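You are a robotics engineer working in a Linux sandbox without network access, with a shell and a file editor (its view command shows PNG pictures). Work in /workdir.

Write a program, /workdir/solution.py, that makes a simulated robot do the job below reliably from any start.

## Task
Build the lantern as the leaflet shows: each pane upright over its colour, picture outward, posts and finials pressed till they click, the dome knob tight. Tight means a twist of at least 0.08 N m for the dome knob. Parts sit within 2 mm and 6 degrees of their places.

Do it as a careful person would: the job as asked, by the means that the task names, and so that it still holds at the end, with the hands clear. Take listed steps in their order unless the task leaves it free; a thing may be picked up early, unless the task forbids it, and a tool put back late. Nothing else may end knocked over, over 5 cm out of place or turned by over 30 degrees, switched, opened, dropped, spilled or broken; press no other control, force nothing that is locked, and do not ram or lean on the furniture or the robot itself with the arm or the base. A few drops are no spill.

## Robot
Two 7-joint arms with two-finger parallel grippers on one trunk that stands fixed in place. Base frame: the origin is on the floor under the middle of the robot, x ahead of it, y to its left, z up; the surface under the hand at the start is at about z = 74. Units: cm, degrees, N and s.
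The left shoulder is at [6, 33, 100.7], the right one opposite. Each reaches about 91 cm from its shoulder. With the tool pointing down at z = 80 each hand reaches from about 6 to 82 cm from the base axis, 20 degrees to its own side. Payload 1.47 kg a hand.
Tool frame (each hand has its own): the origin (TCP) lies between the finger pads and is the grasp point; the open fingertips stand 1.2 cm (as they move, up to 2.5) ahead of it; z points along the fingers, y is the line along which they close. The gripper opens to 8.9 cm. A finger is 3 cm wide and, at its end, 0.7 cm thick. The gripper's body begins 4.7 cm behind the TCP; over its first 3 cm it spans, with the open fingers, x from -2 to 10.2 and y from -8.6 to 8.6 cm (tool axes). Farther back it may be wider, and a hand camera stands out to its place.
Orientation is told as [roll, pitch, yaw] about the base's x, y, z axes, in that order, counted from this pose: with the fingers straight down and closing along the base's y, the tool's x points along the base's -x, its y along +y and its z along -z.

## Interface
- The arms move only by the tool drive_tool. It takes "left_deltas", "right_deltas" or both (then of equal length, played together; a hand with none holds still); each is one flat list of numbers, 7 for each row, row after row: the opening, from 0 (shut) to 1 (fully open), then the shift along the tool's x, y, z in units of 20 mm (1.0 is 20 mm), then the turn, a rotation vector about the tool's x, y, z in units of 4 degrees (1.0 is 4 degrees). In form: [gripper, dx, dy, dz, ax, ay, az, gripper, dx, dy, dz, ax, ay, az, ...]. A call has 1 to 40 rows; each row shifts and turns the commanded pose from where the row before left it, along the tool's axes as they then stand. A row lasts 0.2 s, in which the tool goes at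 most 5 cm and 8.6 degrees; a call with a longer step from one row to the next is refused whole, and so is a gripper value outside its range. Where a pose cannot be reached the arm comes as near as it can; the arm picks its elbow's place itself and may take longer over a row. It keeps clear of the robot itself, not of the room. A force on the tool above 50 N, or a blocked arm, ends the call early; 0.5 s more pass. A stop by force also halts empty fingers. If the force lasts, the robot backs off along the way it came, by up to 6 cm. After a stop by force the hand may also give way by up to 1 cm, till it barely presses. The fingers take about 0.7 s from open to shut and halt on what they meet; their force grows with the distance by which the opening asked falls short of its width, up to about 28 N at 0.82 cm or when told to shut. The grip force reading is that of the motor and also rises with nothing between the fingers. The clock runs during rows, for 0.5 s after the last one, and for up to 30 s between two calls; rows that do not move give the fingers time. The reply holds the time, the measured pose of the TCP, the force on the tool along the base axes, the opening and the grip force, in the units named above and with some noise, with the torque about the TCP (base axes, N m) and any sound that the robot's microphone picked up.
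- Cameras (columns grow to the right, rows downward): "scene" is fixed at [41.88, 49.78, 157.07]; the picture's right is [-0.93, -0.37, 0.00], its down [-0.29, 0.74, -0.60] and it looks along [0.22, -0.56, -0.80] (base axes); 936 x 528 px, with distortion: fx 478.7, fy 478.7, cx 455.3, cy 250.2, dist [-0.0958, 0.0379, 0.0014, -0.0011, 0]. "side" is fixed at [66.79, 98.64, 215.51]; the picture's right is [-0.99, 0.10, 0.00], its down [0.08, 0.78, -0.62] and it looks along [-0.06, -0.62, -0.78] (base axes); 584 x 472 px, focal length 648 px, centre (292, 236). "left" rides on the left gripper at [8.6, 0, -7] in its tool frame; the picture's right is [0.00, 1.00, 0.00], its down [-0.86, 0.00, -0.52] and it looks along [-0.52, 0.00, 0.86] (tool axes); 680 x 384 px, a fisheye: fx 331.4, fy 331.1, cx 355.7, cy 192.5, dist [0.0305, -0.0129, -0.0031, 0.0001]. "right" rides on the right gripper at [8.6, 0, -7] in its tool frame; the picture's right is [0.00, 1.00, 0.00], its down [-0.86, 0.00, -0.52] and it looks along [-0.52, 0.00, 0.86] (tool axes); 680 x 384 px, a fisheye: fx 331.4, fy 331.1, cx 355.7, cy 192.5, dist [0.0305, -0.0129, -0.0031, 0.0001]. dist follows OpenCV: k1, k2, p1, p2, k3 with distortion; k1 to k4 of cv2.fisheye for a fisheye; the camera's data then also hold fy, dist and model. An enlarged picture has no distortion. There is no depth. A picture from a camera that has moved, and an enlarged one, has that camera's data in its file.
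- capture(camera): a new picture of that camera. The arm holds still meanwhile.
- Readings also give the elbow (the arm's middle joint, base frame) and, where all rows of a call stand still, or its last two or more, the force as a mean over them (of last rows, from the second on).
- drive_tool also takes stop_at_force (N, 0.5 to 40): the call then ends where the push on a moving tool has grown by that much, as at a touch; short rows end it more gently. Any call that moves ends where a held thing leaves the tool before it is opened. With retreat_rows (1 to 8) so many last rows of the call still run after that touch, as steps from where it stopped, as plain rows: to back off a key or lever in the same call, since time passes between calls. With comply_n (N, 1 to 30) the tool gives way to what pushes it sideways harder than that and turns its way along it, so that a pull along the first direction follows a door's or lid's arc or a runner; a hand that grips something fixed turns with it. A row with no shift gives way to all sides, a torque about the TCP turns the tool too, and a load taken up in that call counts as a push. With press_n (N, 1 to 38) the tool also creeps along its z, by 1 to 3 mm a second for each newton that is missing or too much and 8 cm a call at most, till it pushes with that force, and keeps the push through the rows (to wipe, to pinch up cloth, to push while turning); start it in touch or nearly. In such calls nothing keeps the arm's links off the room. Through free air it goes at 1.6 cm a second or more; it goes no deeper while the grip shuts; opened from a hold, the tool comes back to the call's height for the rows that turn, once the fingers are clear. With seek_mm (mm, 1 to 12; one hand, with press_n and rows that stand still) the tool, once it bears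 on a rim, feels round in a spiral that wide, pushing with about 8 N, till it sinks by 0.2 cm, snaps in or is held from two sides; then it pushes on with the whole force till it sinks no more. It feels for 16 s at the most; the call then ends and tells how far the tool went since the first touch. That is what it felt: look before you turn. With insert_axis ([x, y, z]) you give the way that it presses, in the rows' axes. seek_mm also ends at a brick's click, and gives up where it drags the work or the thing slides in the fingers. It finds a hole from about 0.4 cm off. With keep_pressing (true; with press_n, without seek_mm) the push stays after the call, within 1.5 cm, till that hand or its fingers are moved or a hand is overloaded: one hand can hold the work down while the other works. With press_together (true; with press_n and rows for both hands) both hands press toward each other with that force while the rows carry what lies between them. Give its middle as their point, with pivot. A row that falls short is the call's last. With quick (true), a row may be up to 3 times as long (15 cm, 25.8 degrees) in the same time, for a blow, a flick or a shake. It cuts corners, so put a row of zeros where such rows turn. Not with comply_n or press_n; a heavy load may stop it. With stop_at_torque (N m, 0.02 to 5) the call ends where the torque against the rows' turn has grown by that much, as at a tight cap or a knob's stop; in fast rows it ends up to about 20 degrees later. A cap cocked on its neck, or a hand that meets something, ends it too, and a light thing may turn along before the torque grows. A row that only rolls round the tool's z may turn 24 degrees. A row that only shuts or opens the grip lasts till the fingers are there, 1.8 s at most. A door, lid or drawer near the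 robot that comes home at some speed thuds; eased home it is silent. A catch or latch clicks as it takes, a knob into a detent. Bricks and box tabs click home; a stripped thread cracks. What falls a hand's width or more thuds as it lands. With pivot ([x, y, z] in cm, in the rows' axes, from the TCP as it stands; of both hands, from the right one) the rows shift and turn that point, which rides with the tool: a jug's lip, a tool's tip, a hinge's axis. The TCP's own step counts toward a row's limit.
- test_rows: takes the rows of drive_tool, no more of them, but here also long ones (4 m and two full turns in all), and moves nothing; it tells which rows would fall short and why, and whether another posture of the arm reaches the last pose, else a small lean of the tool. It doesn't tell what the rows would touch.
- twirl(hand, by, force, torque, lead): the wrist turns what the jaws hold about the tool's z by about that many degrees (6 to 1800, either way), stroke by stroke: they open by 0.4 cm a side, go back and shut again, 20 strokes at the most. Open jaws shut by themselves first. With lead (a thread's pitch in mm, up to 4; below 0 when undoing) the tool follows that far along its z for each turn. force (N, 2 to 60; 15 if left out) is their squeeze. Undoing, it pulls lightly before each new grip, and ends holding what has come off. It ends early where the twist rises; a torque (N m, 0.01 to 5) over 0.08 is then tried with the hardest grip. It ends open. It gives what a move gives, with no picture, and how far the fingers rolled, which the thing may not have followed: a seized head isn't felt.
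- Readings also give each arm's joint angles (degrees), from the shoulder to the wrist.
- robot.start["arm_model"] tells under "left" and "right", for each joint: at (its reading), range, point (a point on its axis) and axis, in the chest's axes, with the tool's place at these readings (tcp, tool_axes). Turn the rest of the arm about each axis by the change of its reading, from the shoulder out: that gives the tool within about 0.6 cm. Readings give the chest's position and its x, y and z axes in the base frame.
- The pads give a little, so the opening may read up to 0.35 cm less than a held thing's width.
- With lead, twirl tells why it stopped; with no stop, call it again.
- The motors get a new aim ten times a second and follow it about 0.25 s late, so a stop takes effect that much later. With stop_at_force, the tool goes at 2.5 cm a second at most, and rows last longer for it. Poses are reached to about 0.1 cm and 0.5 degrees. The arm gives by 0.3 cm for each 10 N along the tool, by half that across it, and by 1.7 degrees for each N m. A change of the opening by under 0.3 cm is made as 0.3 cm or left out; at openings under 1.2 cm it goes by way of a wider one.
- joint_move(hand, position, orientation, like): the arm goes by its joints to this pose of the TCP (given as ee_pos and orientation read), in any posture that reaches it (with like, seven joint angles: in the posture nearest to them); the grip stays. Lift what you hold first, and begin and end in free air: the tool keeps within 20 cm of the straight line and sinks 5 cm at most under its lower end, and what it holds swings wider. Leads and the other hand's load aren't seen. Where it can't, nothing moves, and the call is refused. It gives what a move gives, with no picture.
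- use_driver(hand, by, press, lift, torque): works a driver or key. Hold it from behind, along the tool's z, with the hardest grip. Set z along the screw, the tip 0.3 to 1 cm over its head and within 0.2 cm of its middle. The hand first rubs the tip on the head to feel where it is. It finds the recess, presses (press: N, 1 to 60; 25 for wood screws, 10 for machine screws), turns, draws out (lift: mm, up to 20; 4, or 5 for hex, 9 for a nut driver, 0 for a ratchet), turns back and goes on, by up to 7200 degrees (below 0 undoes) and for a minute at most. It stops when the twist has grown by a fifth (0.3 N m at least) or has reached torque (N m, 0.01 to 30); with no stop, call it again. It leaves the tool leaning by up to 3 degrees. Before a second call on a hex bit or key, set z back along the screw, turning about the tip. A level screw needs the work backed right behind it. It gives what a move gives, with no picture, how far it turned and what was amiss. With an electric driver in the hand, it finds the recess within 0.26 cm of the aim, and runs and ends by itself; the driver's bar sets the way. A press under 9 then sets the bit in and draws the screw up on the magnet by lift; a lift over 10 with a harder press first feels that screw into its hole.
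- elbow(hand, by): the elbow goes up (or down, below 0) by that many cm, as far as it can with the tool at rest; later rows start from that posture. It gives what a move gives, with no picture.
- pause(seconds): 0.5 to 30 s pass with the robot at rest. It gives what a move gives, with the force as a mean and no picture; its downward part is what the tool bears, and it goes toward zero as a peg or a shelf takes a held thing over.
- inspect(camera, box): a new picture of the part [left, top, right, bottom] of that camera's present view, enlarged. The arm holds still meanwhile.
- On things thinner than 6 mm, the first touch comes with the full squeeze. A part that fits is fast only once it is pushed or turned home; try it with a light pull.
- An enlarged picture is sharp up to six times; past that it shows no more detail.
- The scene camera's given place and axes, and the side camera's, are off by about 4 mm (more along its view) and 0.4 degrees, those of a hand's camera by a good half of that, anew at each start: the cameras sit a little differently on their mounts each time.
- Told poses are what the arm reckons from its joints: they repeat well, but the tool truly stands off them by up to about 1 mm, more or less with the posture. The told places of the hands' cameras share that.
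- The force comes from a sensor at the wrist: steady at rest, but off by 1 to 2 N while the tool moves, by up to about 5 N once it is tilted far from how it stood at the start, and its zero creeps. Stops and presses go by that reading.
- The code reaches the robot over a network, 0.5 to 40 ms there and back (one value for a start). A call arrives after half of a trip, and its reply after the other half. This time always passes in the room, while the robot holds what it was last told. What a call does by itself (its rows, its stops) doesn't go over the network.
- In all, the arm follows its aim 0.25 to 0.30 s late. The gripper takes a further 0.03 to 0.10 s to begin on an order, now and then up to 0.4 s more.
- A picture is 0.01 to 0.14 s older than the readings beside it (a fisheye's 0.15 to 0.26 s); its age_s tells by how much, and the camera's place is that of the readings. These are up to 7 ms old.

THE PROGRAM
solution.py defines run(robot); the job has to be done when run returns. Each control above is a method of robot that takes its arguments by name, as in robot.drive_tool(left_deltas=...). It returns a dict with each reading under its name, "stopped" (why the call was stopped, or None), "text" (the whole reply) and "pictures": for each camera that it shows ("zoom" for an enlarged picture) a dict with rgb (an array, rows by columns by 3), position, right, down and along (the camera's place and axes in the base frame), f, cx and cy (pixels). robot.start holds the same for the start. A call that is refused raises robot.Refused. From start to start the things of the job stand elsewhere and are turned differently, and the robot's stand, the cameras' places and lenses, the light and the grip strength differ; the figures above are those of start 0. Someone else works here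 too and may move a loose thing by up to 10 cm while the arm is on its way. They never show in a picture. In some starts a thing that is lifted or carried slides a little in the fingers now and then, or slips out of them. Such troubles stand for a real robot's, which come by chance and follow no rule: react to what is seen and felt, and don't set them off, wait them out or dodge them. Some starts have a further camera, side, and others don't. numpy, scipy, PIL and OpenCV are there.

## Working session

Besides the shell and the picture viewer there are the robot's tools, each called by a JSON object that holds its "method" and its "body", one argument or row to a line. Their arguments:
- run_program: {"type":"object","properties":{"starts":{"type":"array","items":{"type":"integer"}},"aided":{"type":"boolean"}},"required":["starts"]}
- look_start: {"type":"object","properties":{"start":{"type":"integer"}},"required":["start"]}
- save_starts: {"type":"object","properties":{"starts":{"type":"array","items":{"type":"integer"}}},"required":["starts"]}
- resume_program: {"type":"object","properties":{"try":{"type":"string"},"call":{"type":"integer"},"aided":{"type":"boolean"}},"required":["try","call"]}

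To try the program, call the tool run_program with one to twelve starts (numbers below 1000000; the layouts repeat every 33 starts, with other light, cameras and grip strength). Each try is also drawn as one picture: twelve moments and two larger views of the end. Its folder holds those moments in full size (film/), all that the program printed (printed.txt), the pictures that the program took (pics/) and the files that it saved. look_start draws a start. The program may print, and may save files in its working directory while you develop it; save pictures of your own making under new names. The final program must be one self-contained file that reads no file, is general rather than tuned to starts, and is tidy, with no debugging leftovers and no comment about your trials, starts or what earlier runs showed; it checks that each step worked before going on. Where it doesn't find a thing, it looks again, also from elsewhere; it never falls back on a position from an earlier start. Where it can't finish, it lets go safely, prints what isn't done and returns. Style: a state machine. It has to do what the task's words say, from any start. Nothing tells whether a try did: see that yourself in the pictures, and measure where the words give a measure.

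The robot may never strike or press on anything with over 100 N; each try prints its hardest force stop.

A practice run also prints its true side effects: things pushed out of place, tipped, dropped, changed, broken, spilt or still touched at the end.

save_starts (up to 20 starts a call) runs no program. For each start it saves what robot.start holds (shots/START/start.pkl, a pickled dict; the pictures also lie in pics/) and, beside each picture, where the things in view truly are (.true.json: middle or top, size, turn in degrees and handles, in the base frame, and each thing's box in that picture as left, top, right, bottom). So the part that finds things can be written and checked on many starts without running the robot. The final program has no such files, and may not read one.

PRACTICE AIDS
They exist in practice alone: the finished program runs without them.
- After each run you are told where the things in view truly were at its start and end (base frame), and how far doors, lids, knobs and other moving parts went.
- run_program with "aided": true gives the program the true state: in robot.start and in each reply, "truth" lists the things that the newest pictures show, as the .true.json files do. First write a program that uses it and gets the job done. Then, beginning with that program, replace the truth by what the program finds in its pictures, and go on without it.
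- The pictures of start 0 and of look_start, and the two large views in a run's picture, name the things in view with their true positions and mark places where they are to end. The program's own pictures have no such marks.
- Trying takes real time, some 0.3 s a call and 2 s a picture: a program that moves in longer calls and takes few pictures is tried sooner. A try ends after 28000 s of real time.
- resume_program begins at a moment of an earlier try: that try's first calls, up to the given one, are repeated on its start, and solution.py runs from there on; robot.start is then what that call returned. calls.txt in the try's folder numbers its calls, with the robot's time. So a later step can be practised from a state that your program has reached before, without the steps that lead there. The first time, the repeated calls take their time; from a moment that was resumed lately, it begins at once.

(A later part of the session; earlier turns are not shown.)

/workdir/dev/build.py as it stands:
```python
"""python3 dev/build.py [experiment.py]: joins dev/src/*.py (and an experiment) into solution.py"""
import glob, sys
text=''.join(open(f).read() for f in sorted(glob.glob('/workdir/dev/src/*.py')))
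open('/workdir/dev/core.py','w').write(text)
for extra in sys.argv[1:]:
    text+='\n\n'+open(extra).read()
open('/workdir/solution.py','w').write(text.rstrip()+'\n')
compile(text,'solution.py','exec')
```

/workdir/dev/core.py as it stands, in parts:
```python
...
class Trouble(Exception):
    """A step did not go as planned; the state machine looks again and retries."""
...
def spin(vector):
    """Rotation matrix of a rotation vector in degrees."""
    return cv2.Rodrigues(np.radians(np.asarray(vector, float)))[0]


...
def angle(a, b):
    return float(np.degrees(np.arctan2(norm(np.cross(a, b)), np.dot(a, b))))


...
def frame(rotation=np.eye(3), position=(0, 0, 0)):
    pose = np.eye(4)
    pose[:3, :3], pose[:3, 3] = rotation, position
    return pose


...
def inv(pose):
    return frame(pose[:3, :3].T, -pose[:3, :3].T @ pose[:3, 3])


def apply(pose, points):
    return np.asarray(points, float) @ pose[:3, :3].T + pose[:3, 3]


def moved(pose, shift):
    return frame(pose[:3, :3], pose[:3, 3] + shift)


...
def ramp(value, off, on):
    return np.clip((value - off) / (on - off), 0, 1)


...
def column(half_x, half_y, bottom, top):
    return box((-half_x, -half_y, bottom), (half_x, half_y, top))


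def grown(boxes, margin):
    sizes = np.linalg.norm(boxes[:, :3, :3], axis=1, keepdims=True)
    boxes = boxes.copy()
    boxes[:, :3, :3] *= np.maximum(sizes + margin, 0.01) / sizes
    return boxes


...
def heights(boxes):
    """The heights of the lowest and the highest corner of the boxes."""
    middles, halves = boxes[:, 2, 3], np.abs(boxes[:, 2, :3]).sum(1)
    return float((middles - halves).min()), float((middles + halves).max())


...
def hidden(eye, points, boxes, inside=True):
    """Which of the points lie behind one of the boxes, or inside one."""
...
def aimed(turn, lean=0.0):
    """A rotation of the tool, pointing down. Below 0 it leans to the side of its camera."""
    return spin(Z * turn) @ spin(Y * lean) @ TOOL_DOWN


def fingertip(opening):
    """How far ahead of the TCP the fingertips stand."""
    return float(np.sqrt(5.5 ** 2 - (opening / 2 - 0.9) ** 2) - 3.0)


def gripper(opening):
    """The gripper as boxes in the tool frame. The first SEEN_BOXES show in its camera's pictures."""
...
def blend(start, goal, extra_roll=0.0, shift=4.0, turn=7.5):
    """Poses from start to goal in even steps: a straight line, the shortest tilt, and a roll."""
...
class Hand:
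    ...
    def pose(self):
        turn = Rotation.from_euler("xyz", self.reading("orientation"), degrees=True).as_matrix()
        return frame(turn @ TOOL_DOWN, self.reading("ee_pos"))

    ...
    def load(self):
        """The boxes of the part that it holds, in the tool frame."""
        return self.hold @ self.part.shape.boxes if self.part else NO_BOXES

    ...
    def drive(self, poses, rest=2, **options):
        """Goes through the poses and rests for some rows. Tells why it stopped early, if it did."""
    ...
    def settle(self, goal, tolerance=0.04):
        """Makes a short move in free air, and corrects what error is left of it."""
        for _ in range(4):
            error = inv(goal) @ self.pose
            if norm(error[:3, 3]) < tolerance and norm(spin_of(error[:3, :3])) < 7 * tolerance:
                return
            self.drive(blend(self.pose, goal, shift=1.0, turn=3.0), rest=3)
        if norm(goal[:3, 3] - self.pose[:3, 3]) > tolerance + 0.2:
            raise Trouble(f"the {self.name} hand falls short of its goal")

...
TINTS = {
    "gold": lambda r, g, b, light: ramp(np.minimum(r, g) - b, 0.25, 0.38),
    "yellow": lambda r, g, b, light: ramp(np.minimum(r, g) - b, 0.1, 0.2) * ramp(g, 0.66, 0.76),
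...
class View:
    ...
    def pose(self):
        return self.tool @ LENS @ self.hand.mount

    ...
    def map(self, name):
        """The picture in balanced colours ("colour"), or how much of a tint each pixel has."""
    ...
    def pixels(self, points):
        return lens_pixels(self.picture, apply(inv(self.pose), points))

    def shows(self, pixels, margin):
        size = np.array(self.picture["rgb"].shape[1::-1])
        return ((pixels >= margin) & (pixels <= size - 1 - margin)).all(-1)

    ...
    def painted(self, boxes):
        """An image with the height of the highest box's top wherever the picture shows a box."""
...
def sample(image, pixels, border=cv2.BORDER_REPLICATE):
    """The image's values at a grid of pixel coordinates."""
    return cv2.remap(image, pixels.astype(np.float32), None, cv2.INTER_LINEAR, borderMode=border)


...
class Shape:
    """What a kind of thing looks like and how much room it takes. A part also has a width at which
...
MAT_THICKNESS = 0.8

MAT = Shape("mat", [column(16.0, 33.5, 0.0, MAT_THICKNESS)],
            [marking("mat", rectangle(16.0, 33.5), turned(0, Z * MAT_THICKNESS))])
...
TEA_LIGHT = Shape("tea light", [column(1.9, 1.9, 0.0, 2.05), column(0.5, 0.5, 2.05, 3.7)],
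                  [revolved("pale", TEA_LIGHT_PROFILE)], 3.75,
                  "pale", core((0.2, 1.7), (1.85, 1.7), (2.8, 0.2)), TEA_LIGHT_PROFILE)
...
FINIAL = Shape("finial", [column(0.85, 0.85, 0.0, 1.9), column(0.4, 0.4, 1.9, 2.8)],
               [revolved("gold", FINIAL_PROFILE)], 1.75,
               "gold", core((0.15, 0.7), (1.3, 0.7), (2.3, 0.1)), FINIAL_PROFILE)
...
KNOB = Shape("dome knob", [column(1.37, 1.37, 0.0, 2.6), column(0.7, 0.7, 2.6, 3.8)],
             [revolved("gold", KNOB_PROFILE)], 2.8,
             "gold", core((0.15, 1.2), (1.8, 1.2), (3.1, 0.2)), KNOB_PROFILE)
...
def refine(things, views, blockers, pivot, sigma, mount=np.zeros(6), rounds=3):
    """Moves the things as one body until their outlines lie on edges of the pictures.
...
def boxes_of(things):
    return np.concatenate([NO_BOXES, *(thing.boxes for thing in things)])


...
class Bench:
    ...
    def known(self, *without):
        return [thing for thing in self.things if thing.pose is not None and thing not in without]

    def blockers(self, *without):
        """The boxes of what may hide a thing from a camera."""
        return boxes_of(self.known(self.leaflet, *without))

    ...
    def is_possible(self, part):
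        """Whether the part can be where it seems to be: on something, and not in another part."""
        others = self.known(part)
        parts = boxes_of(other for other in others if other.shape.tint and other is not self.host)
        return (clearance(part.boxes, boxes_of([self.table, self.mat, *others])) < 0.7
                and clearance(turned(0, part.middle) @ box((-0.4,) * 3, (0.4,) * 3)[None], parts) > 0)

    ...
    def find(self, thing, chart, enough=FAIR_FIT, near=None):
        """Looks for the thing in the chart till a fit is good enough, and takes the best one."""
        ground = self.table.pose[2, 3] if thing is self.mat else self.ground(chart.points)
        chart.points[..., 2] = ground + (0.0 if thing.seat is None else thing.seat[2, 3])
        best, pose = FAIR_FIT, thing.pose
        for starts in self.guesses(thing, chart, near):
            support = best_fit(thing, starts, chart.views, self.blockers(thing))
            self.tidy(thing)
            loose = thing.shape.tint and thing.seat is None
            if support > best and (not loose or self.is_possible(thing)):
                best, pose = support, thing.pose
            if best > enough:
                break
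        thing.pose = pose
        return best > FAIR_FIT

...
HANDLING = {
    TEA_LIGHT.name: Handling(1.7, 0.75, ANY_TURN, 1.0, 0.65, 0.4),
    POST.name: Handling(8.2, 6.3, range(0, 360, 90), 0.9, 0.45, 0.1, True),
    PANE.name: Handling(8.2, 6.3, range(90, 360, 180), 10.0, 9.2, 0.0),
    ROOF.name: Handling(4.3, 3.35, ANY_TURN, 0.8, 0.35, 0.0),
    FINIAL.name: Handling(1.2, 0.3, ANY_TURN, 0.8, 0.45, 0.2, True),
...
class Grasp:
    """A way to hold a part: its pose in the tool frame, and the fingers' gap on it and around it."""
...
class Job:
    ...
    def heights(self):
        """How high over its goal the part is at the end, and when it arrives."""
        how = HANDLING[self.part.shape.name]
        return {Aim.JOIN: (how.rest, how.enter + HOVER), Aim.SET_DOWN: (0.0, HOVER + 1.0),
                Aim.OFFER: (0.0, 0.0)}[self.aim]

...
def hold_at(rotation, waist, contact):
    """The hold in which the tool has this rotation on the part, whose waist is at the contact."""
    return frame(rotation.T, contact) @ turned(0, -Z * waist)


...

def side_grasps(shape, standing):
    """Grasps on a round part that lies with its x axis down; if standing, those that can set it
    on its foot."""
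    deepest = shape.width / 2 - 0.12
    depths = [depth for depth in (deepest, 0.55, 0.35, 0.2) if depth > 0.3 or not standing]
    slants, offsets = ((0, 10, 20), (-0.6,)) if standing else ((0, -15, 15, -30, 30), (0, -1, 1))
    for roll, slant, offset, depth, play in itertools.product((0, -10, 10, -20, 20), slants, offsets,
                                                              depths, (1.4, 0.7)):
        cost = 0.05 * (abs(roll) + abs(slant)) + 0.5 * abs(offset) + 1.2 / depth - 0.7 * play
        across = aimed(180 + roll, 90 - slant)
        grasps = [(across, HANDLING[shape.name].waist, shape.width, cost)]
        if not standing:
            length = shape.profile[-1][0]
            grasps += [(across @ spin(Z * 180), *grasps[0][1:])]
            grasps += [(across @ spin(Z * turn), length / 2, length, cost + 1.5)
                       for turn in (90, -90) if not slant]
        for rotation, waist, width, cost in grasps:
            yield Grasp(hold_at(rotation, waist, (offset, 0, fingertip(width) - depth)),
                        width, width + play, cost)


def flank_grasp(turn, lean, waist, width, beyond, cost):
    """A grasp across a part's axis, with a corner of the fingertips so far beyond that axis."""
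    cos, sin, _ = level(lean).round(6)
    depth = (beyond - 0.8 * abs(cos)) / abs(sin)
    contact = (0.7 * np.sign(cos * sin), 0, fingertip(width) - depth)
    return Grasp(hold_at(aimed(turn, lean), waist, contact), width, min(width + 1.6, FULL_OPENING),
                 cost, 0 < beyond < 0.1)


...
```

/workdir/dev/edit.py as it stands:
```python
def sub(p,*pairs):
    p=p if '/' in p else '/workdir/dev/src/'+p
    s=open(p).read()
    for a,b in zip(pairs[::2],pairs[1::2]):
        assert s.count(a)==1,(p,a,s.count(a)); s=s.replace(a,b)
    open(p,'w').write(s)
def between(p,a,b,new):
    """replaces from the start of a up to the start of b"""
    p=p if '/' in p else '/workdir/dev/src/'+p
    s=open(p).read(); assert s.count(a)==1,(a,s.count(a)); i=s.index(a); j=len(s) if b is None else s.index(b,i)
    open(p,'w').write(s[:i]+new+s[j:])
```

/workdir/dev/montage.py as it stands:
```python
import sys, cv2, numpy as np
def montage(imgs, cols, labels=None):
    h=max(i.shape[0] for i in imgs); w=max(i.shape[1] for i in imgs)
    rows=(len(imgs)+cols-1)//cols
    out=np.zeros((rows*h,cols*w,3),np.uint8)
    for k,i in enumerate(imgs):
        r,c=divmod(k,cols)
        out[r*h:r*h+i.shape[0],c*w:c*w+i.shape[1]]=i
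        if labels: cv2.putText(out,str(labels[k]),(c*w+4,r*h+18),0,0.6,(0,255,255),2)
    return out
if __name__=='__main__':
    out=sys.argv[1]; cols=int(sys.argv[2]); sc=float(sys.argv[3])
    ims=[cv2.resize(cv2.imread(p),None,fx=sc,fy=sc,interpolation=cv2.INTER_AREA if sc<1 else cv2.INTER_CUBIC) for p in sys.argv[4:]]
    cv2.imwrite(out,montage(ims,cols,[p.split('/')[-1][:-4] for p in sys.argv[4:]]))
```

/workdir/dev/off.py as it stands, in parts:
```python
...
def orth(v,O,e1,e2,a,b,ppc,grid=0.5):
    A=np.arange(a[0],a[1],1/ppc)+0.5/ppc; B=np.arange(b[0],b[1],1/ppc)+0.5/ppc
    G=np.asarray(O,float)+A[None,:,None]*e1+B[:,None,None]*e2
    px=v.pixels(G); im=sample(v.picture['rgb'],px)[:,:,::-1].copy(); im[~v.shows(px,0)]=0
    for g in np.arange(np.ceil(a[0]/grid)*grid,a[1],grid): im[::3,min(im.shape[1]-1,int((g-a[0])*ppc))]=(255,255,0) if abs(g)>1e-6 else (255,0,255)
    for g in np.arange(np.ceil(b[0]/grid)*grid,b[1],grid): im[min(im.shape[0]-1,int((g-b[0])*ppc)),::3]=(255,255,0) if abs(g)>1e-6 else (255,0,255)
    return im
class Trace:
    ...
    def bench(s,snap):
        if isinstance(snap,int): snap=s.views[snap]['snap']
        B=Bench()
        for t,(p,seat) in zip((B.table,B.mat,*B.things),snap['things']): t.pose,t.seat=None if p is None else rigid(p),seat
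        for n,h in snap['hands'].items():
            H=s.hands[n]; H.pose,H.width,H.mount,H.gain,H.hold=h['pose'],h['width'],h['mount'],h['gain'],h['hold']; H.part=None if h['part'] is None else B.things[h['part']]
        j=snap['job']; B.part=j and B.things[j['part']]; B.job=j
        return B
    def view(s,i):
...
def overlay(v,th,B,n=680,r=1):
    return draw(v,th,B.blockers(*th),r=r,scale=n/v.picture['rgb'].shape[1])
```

View /workdir/view/a.png

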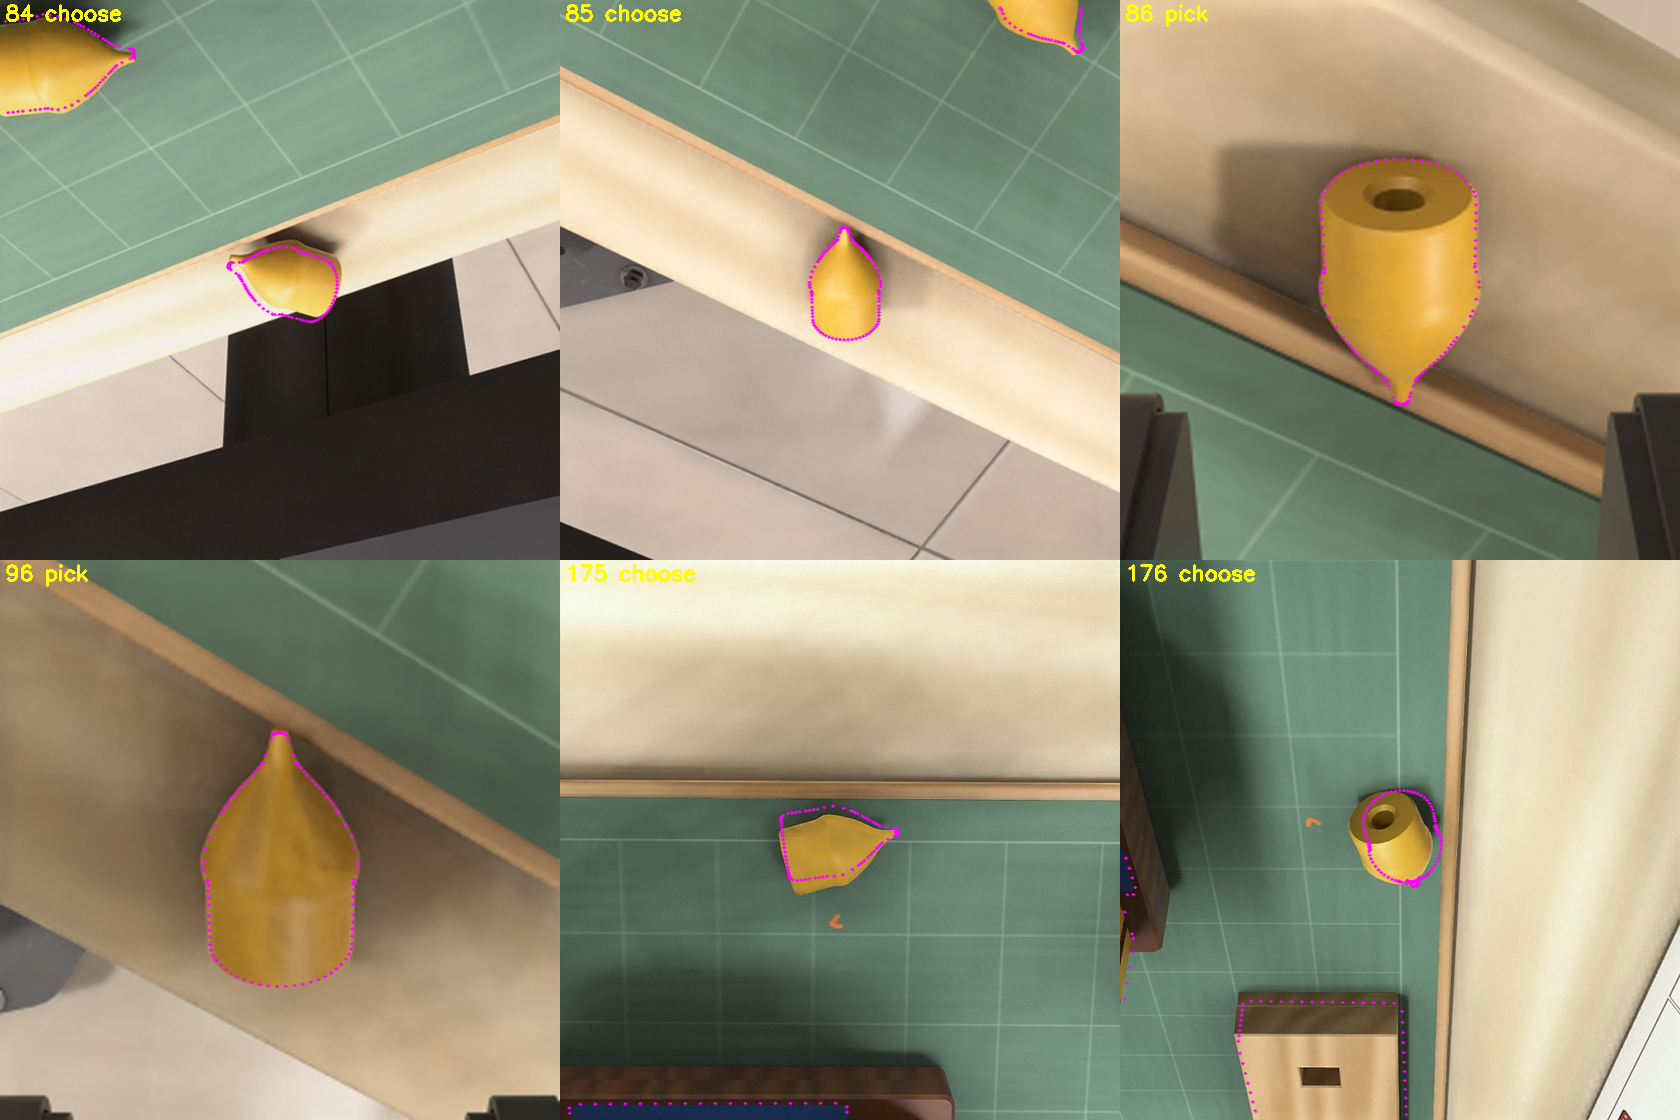

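```bash
cd /workdir; python3 - <<'E'
import sys; sys.path.insert(0,'dev')
import json,glob
seen={}
for f in sorted(glob.glob('shots/*/pics/*.true.json'))[:200]+glob.glob('shots/*/*.true.json')[:200]:
    j=json.load(open(f)); L=j if isinstance(j,list) else j.get('things',j)
    for t in L:
        if t['name'] not in seen: seen[t['name']]=t; print(t['name'],t.get('size'),t.get('centre'),t.get('yaw'))
E
L=runs/026_start335/keep/log.txt; grep "PICK\|TROUBLE\|plan \|OFFER \[\|test:" $L | cut -c1-200 | sed -n 1,50p; grep -c "test:" runs/026*/keep/log.txt
```

```text
battery tea light [3.8, 3.8, 3.7] [70.2, 2.1, 76.6] 146.0
blue pane [8.5, 0.3, 9.9] [63.8, 17.3, 80.3] -90.0
green pane [8.5, 0.3, 9.9] [47.8, 17.3, 80.3] -90.0
yellow pane [8.5, 0.3, 9.9] [63.8, 27.7, 80.3] -90.0
red pane [8.5, 0.3, 9.9] [47.8, 27.7, 80.3] -90.0
lantern roof [12.4, 12.4, 5.6] [55.6, -25.9, 77.6] -99.0
grooved post [1.6, 1.6, 10.9] [69.0, -12.7, 80.8] -90.0
corner finial [1.8, 1.8, 2.8] [41.5, -28.9, 75.7] -20.0
dome knob [2.8, 2.8, 3.8] [49.8, -13.2, 76.2] -72.0
post rack [20.8, 4.8, 1.5] [69.0, -20.5, 75.5] -90.0
front pane rack [21.6, 5.2, 2.2] [53.0, 27.5, 75.9] -90.0
lantern base [12.4, 12.4, 2.0] [49.0, 1.0, 75.8] -90.0
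  66  148.6    plan joining tea light True 1s
  66  148.6 PICK [132s] tea light right JOIN [59.1  6.1 75.7] cost 0.0 lean 0 w 3.75
 108  207.1    plan moving finial True 1s
 108  207.1 PICK [188s] finial right SET_DOWN [ 43.4 -10.5  75.6] cost 0.6 lean 90 w 1.75
 137  254.3    plan moving finial True 1s
 137  254.3 PICK [226s] finial right SET_DOWN [43.9 -2.4 75.6] cost 0.6 lean 90 w 1.75
 174  323.8    plan moving finial True 4s
 174  323.8 PICK [282s] finial left SET_DOWN [43.1  5.2 75.6] cost 2.9 lean 90 w 1.75
 199  366.6    plan joining post True 3s
 199  366.6 PICK [325s] post right JOIN [63.8 10.7 76.6] cost 1.2 lean 10 w 1.6
 259  457.4    plan joining post True 4s
 259  457.4 PICK [443s] post right JOIN [63.8  1.5 76.8] cost 0.0 lean 0 w 1.6
 270  484.7 !! TROUBLE the post slipped out of the fingers
 310  569.0    plan moving post True 7s
 310  569.0 PICK [560s] post right SET_DOWN [ 43.2 -16.5  75.5] cost 3.8 lean 110 w 1.6
 340  624.4    plan joining post True 2s
 340  624.4 PICK [621s] post right JOIN [63.8  1.4 76.7] cost 0.0 lean 0 w 1.6
 396  701.3    plan joining post True 0s
 396  701.3 PICK [717s] post right JOIN [54.3 10.7 76.7] cost 0.0 lean 0 w 1.6
 458  797.2    test: right hand would fall short: row 29, 31 (row 29: joint 7 at its end (1 is at the shoulder); short by 0.4 cm and 3.0 degrees; another posture of the arm reaches the last pose)
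 459  797.2    test: right hand would fall short: row 29, 31 (row 29: joint 7 at its end (1 is at the shoulder); short by 0.4 cm and 3.0 degrees; another posture of the arm reaches the last pose)
 460  797.2    test: right hand would fall short: row 29, 31 (row 29: the arm would meet the robot's body; short by 0.8 cm and 4.0 degrees; another posture of the arm reaches the last pose)
 461  797.2    test: right hand would fall short: row 30, 32 (row 30: joint 7 at its end (1 is at the shoulder); short by 0.4 cm and 3.0 degrees; another posture of the arm reaches the last pose)
 462  797.2    test: right hand would fall short: row 30, 32 (row 30: joint 7 at its end (1 is at the shoulder); short by 0.4 cm and 3.0 degrees; another posture of the arm reaches the last pose)
 463  797.2    test: right hand would fall short: row 30, 32 (row 30: joint 7 at its end (1 is at the shoulder); short by 0.8 cm and 4.0 degrees; another posture of the arm reaches the last pose)
 464  797.2    test: right hand would fall short: row 26, 28 (row 26: joint 7 at its end (1 is at the shoulder); short by 0.4 cm and 3.0 degrees; another posture of the arm reaches the last pose)
 465  797.2    test: right hand would fall short: row 26, 28 (row 26: joint 7 at its end (1 is at the shoulder); short by 0.4 cm and 3.0 degrees; another posture of the arm reaches the last pose)
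 466  797.2    plan joining post True 7s
 466  797.2 PICK [808s] post right JOIN [54.4  1.5 76.8] cost 3.4 lean 50 w 1.6
 476  815.0    test: right hand would fall short: row 20, 21, 23 (row 20: joint 7 at its end (1 is at the shoulder); short by 0.3 cm and 3.0 degrees; another posture of the arm reaches the last pose)
 477  815.0    test: right hand would fall short: row 20, 21, 23 (row 20: joint 7 at its end (1 is at the shoulder); short by 0.3 cm and 3.0 degrees; another posture of the arm reaches the last pose)
 526  883.8    plan joining pane True 5s
 526  883.8 PICK [877s] pane left JOIN [59.  10.8 76.7] cost 0.0 lean 0 w 0.3
 573  949.2    plan joining pane True 0s
 573  949.2 PICK [945s] pane left JOIN [63.9  6.3 76.7] cost 0.0 lean 0 w 0.3
 621 1018.8    plan joining pane True 0s
 621 1018.8 PICK [1028s] pane left JOIN [54.5  6.1 76.7] cost 0.0 lean 0 w 0.3
 666 1084.0    plan joining pane True 1s
 666 1084.0 PICK [1115s] pane left JOIN [59.2  1.5 76.7] cost 0.0 lean 0 w 0.3
 719 1168.7    plan joining roof True 6s
 719 1168.7 PICK [1218s] roof right JOIN [59.2  6.1 85.9] cost 0.0 lean 0 w 3.4
 758 1221.9    plan standing_up finial True 1s
 758 1221.9 PICK [1276s] finial right SET_DOWN [ 49.6 -24.3  75. ] cost 0.9 lean 90 w 1.75
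 786 1271.1    plan joining finial True 0s
 786 1271.1 PICK [1322s] finial right JOIN [63.8 10.8 87.3] cost 1.2 lean 10 w 1.75
 797 1293.3 !! TROUBLE the finial slipped out of the fingers
 835 1369.3    plan standing_up finial True 0s
 835 1369.3 PICK [1407s] finial left SET_DOWN [57.5 36.4 75. ] cost 0.9 lean 90 w 1.75
 867 1421.8    plan joining finial True 0s
 867 1421.8 PICK [1463s] finial left JOIN [63.9 10.8 87.4] cost 0.0 lean 0 w 1.75
runs/026_start333/keep/log.txt:0
runs/026_start335/keep/log.txt:10
runs/026_start348/keep/log.txt:0
```

```bash
cd /workdir; grep -h "project board" -A6 runs/026_start333/pics/*.true.json 2>/dev/null | head -20; ls runs/026_start333/pics | head -5; python3 - <<'E'
import sys; sys.path.insert(0,'dev')
from off import *
T=Trace('runs/026_start333')
for v in T.views:
    for t in v['snap']['truth'] or []:
        if 'board' in t['name'] or 'leaf' in t['name'] or 'table' in t['name']: print(t); break
    else: continue
    break
print({t['name'] for v in T.views for t in v['snap']['truth'] or []})
B=T.bench(86); print(B.mat.pose, B.table.pose[2,3])
ims=[]
for i in (84,85,86,96):
    v=T.view(i)
    for z in (74.8,74.0):
        ims.append(orth(v,(35.5,-14.5,z),-Y,-X,(-3,3),(-1.5,4),60))
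cv2.imwrite('view/a.png',montage(ims,4))
E
```

```text
000_left.json
000_left.png
000_right.json
000_right.png
000_scene.json
{'name': 'lantern leaflet', 'centre': [81.6, -1.8, 87.3], 'size': [42.0, 19.3, 26.5], 'yaw': -90.0, 'tilt': 0, 'foot_top_z': [74.0, 100.5]}
{'lantern leaflet', 'blue pane', 'back pane rack', 'green project board', 'grooved post', 'front pane rack', 'green pane', 'corner finial', 'post rack', 'lantern roof', 'battery tea light', 'dome knob', 'lantern base', 'yellow pane', 'red pane'}
[[ 1.    -0.    -0.    51.52 ]
 [ 0.     1.     0.     1.007]
 [ 0.    -0.     1.    74.014]
 [ 0.     0.     0.     1.   ]] 74.01362669624964
```

View /workdir/view/a.png

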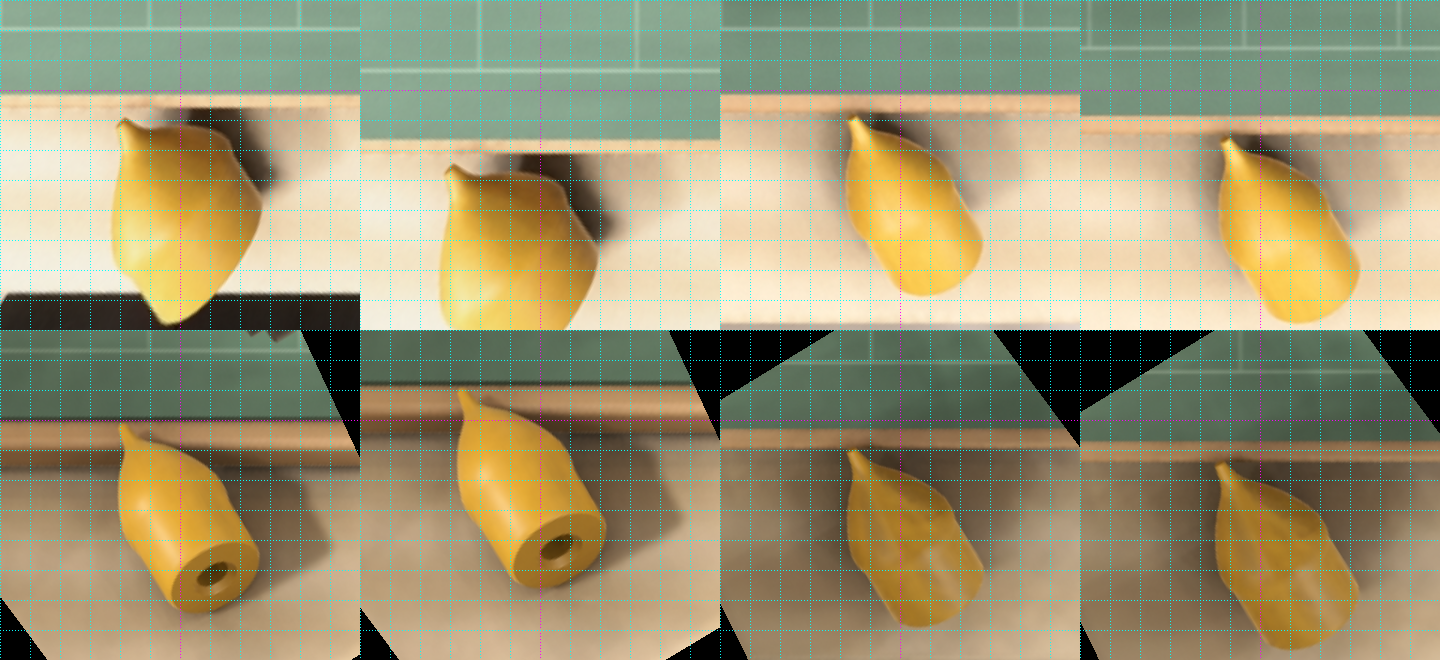

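```bash
cd /workdir; cat > /tmp/a.py <<'E'
import sys; sys.path.insert(0,'/workdir/dev')
from off import *
T=Trace('runs/026_start348'); B=T.bench(32); vs=[T.view(31),T.view(32)]
p=[p for p in B.posts if p.lies][0]; print(p.pose, B.base.pose[:3,3])
print([t for t in T.views[31]['snap']['truth'] if 'post' in t['name'] or 'base' in t['name']])
p0=p.pose; ims=[]
for dz in (0,-0.1,0.1):
  for dx in (-0.3,-0.15,0):
    p.pose=moved(p0,[dx,0,dz]); s=refine([p],vs,B.blockers(p),frame(p.pose[:3,:3],p.middle),(0.1,0.1,0.3,2,2,4)); print(dx,dz,round(s,2),p.middle,p.tilt,p.pose[2,:2])
p.pose=moved(p0,[-0.25,0,0]); s=refine([p],vs,B.blockers(p),frame(p.pose[:3,:3],p.middle),(0.1,0.1,0.3,2,2,4))
ims+=[overlay(v,[p],B,800) for v in vs]
cv2.imwrite('view/a.png',montage(ims,2))
E
python3 /tmp/a.py
```

```text
[[ 0.017  0.999  0.052 53.219]
 [-0.006 -0.052  0.999 -2.642]
 [ 1.    -0.017  0.005 77.563]
 [ 0.     0.     0.     1.   ]] [49.081 -4.152 74.634]
[{'name': 'grooved post', 'centre': [53.3, 1.9, 77.7], 'size': [1.6, 1.6, 10.9], 'yaw': -3.0, 'tilt': 88, 'foot_top_z': [76.7, 78.6]}, {'name': 'grooved post', 'centre': [59.0, -22.9, 80.8], 'size': [1.6, 1.6, 10.9], 'yaw': -90.0, 'tilt': 0, 'foot_top_z': [75.4, 86.3]}, {'name': 'grooved post', 'centre': [59.0, -28.1, 80.8], 'size': [1.6, 1.6, 10.9], 'yaw': -90.0, 'tilt': 0, 'foot_top_z': [75.4, 86.3]}, {'name': 'grooved post', 'centre': [59.0, -33.3, 80.8], 'size': [1.6, 1.6, 10.9], 'yaw': -90.0, 'tilt': 0, 'foot_top_z': [75.4, 86.3]}, {'name': 'lantern base', 'centre': [49.0, -4.0, 75.8], 'size': [12.4, 12.4, 2.0], 'yaw': -90.0, 'tilt': 0, 'foot_top_z': [74.8, 76.7]}]
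-0.3 0 0.61 [53.286  2.323 77.81 ] 88.68332470215071 [ 1.    -0.021]
-0.15 0 0.61 [53.288  2.322 77.814] 88.67875448945455 [ 1.   -0.02]
0 0 0.62 [53.292  2.32  77.821] 88.68527835682136 [ 1.    -0.014]
-0.3 -0.1 0.61 [53.283  2.324 77.804] 88.67811625033409 [ 0.999 -0.024]
-0.15 -0.1 0.61 [53.286  2.324 77.808] 88.67351350139742 [ 0.999 -0.022]
0 -0.1 0.61 [53.287  2.323 77.811] 88.68345241561832 [ 1.   -0.02]
-0.3 0.1 0.62 [53.29   2.32  77.821] 88.692087114206 [ 1.    -0.015]
-0.15 0.1 0.61 [53.29  2.32 77.82] 88.68044806064373 [ 1.    -0.017]
0 0.1 0.62 [53.294  2.319 77.827] 88.67608556793715 [ 1.    -0.012]
```

View /workdir/view/a.png

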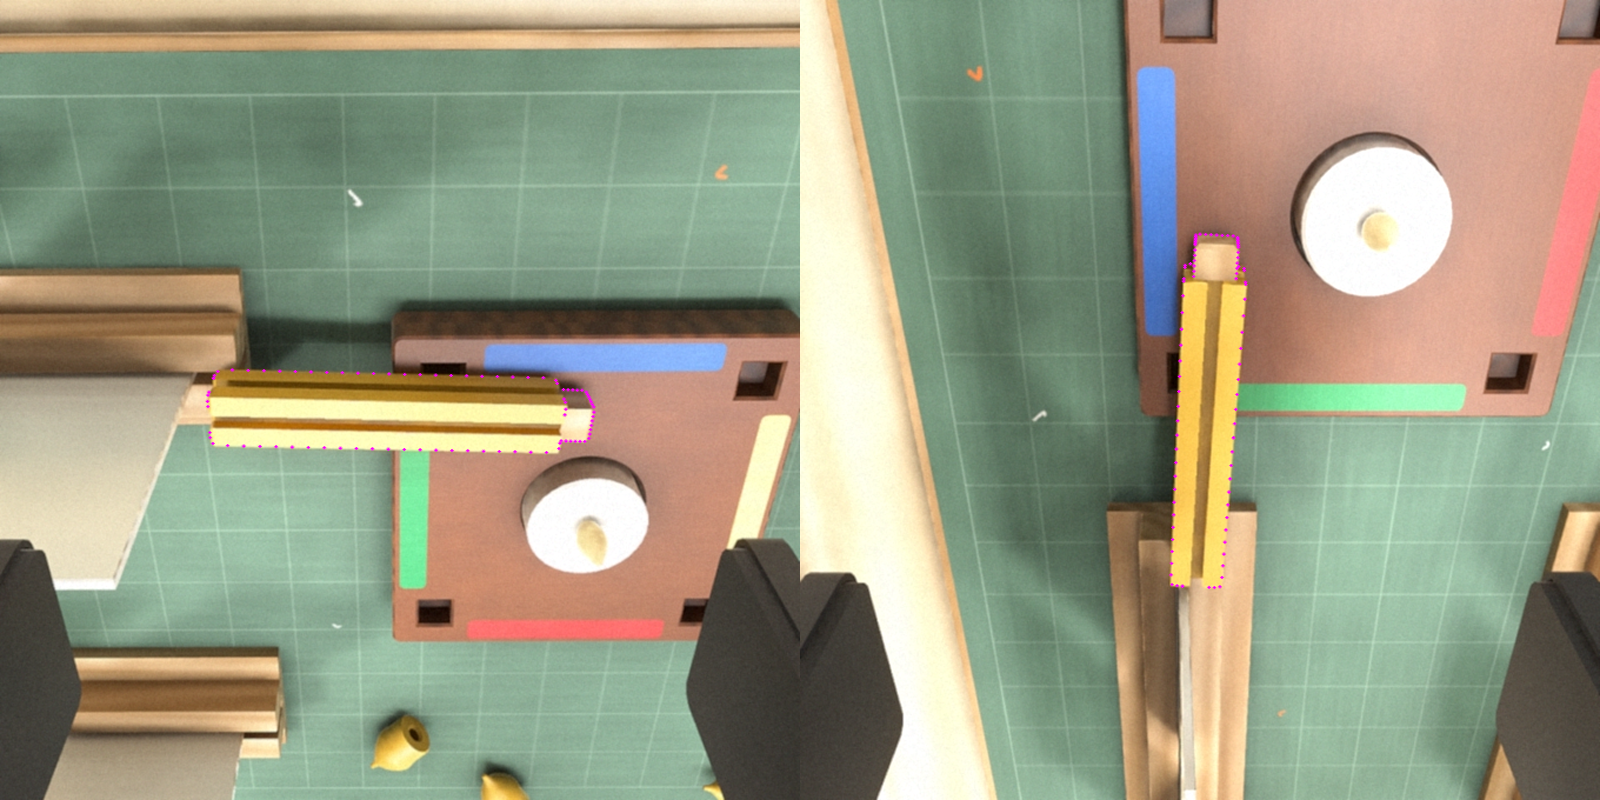

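```bash
cd /workdir; cat > /tmp/a.py <<'E'
import sys; sys.path.insert(0,'/workdir/dev')
from off import *
G=[];O=[]
for f in ('runs/026_start348','runs/026_start333','runs/026_start335'):
    T=Trace(f)
    for i in range(16,min(len(T.views)-1,130),2):
        B=T.bench(i+1); 
        if T.views[i+1]['snap']['state']!=T.views[i]['snap']['state']: B=T.bench(i)
        v=T.view(i); gold=[t for t in B.known() if t.shape.tint=='gold']
        c=v.map('colour'); 
        big=v.painted(grown(boxes_of(gold+list(B.panes.values())+[B.roof,B.leaflet,B.tea_light,B.base]),1.0))>0
        o=c[~big][::40]; O.append(o)
        for t in gold:
            pts=apply(t.pose,t.shape.core*[.6,.6,1]); px=v.pixels(pts); ok=v.shows(px,3)&~hidden(v.eye,pts,np.concatenate([grown(v.fingers,.2),B.blockers(t)]))
            if ok.any(): G.append(sample(c,px[ok][None])[0])
G=np.concatenate(G);O=np.concatenate(O)
im=np.full((500,1500,3),255,np.uint8)
for k,(lo,hi) in enumerate(((0.1,.5),(.5,.88),(.88,2))):
  for D,col in((O[::5],(200,100,0)),(G,(0,0,255))):
    l=D.max(1); s=D/(l[:,None]+.04); m=(l>lo)&(l<=hi); x=(s[m,0]-s[m,1]); y=np.minimum(s[m,0],s[m,1])-s[m,2]
    im[np.clip((400-y*500).astype(int),0,499),np.clip((x*700+150).astype(int),0,499)+500*k]=col
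  for y in np.arange(0,.8,.1): im[int(400-y*500),500*k:500*k+500:6]=0
  for x in np.arange(-.2,.5,.1): im[::6,int(x*700+150)+500*k]=0
cv2.imwrite('view/a.png',im)
E
python3 /tmp/a.py
```

```text
(no output)
```

View /workdir/view/a.png

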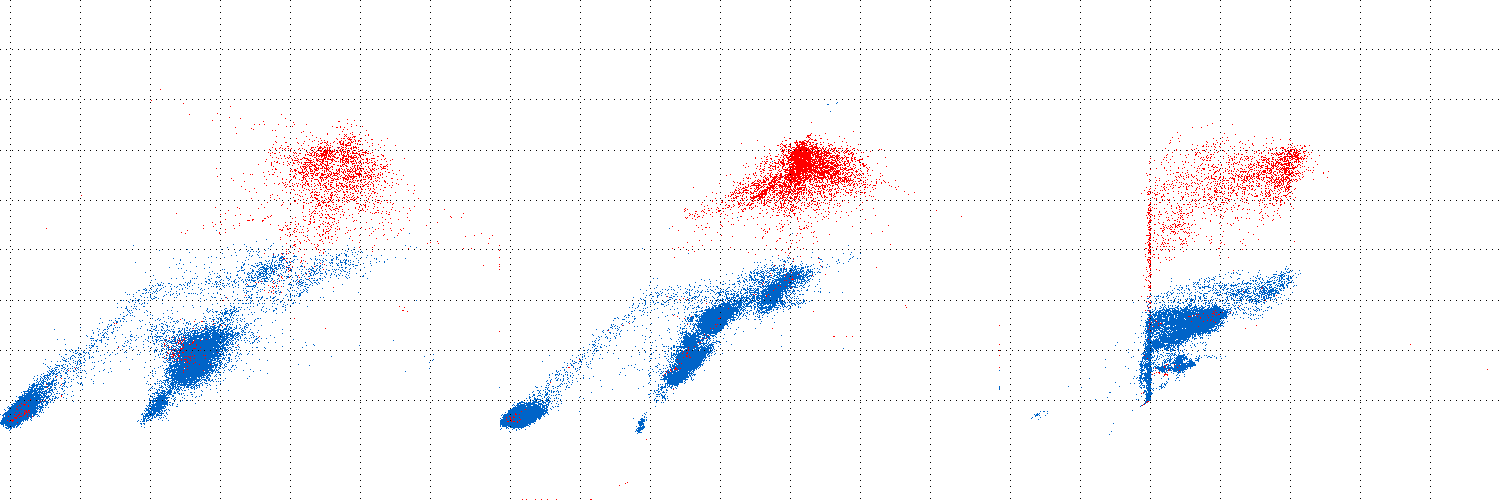

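```bash
cd /workdir/dev; cat edit.py; cp -r src src_026; cat > /tmp/e.py <<'E'
import sys; sys.path.insert(0,'/workdir/dev')
from edit import *
sub('20_view.py','''ramp(np.minimum(r, g) - b, 0.25, 0.38),''','''ramp(np.minimum(r, g) - b - 0.35 * abs(r - g), 0.18, 0.28),''')
sub('30_shapes.py','''MAT = Shape("mat", [column(16.0, 33.5, 0.0, MAT_THICKNESS)],''','''MAT = Shape("mat", [column(16.6, 34.1, 0.0, MAT_THICKNESS)],''')
sub('10_arm.py','''            self.drive(blend(self.pose, goal, shift=1.0, turn=3.0), rest=3)
''','''            if self.drive(blend(self.pose, goal, shift=0.5, turn=2.0), rest=3, stop_at_force=10):
                raise Trouble(f"the {self.name} hand has met something")
''')
sub('50_bench.py','''            if support > best and (not loose or self.is_possible(thing)):
                best, pose = support, thing.pose
''','''            if support > best and (not loose or self.is_possible(thing)):
                best, pose = support + 0.03, thing.pose
''')
between('65_plan.py','def side_grasps(','def flank_grasp(','''def side_grasps(shape, standing):
    """Grasps on a round part that lies with its x axis down; if standing, those that can set it
    on its foot. The fingers close across it or, at a pinch, on its two ends."""
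    length, waist = shape.profile[-1][0], HANDLING[shape.name].waist
    sides = [(0, waist, shape.width, 0.0)]
    slants, offsets = (0, 10, 20), (-0.6,)
    if not standing:
        sides += [(180, *sides[0][1:]), *((turn, length / 2, length, 1.5) for turn in (90, -90))]
        slants, offsets = range(-60, 61, 15), (0.0, -1.0, 1.0)
    for (turn, waist, width, cost), roll, slant, offset, play in itertools.product(
            sides, (0, -10, 10), slants, offsets, (1.4, 0.7)):
        rotation = aimed(180, 90) @ spin(Z * turn) @ spin(X * roll) @ spin(Y * -slant)
        down = rotation[0]
        aside = 1.5 * abs(down[0]) - offset * down[0] + (width + play + 1.4) / 2 * abs(down[1])
        deepest = (shape.width / 2 - 0.12 - aside) / down[2]
        for depth in {deepest, *(min(depth, deepest) for depth in (0.55, 0.35, 0.2))}:
            if depth > (0.3 if standing else 0.19):
                hold = hold_at(rotation, waist, (offset, 0, fingertip(width) - depth))
                yield Grasp(hold, width, width + play, cost + 0.05 * (abs(roll) + abs(slant))
                            + 0.5 * abs(offset) + 1.2 / depth - 0.7 * play)


''')
E
python3 /tmp/e.py; python3 build.py; cat > /tmp/a.py <<'E'
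import sys; sys.path.insert(0,'/workdir/dev')
from core import *
np.set_printoptions(precision=2,suppress=True)
for s in (FINIAL,KNOB,TEA_LIGHT):
    print(s.name,len(list(side_grasps(s,True))),len(list(side_grasps(s,False))))
for g in list(side_grasps(FINIAL,True))[:12]:
    R=aimed(90,69)@g.hold[:3,:3]; print(round(angle(R[:,2],Z)),round(g.cost,1),g.hold[:3,3],g.hold[:3,2])
print(aimed(180,90-10), aimed(180,90)@spin(Y*-10),sep='\n')
P=frame(spin(Y*90),(0,0,0.875))
print(min(heights(P@inv(g.hold)@gripper(g.opening)[:2])[0] for g in side_grasps(FINIAL,False)),min(heights(P@inv(g.hold)@gripper(g.width)[:2])[0] for g in side_grasps(FINIAL,False)))
E
python3 /tmp/a.py
```

```text
def sub(p,*pairs):
    p=p if '/' in p else '/workdir/dev/src/'+p
    s=open(p).read()
    for a,b in zip(pairs[::2],pairs[1::2]):
        assert s.count(a)==1,(p,a,s.count(a)); s=s.replace(a,b)
    open(p,'w').write(s)
def between(p,a,b,new):
    """replaces from the start of a up to the start of b"""
    p=p if '/' in p else '/workdir/dev/src/'+p
    s=open(p).read(); assert s.count(a)==1,(a,s.count(a)); i=s.index(a); j=len(s) if b is None else s.index(b,i)
    open(p,'w').write(s[:i]+new+s[j:])
finial 18 584
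dome knob 38 1368
tea light 52 1920
21 0.9 [-1.8   0.    1.74] [ 1.  0. -0.]
21 1.5 [-1.8   0.    1.95] [ 1.  0. -0.]
21 2.7 [-1.8   0.    2.15] [ 1.  0. -0.]
21 1.4 [-1.8   0.    1.74] [ 1.  0. -0.]
21 2.0 [-1.8   0.    1.95] [ 1.  0. -0.]
21 3.2 [-1.8   0.    2.15] [ 1.  0. -0.]
11 2.8 [-1.78  0.    2.31] [ 0.98  0.   -0.17]
11 3.2 [-1.78  0.    2.36] [ 0.98  0.   -0.17]
11 3.3 [-1.78  0.    2.31] [ 0.98  0.   -0.17]
11 3.7 [-1.78  0.    2.36] [ 0.98  0.   -0.17]
21 3.1 [-1.8  -0.    2.13] [ 1.  0. -0.]
21 3.2 [-1.8  -0.    2.15] [ 1.  0. -0.]
[[ 0.17 -0.    0.98]
 [-0.   -1.   -0.  ]
 [ 0.98  0.   -0.17]]
[[ 0.17 -0.    0.98]
 [-0.   -1.   -0.  ]
 [ 0.98  0.   -0.17]]
0.12477692553366904 0.11999999999999966
```

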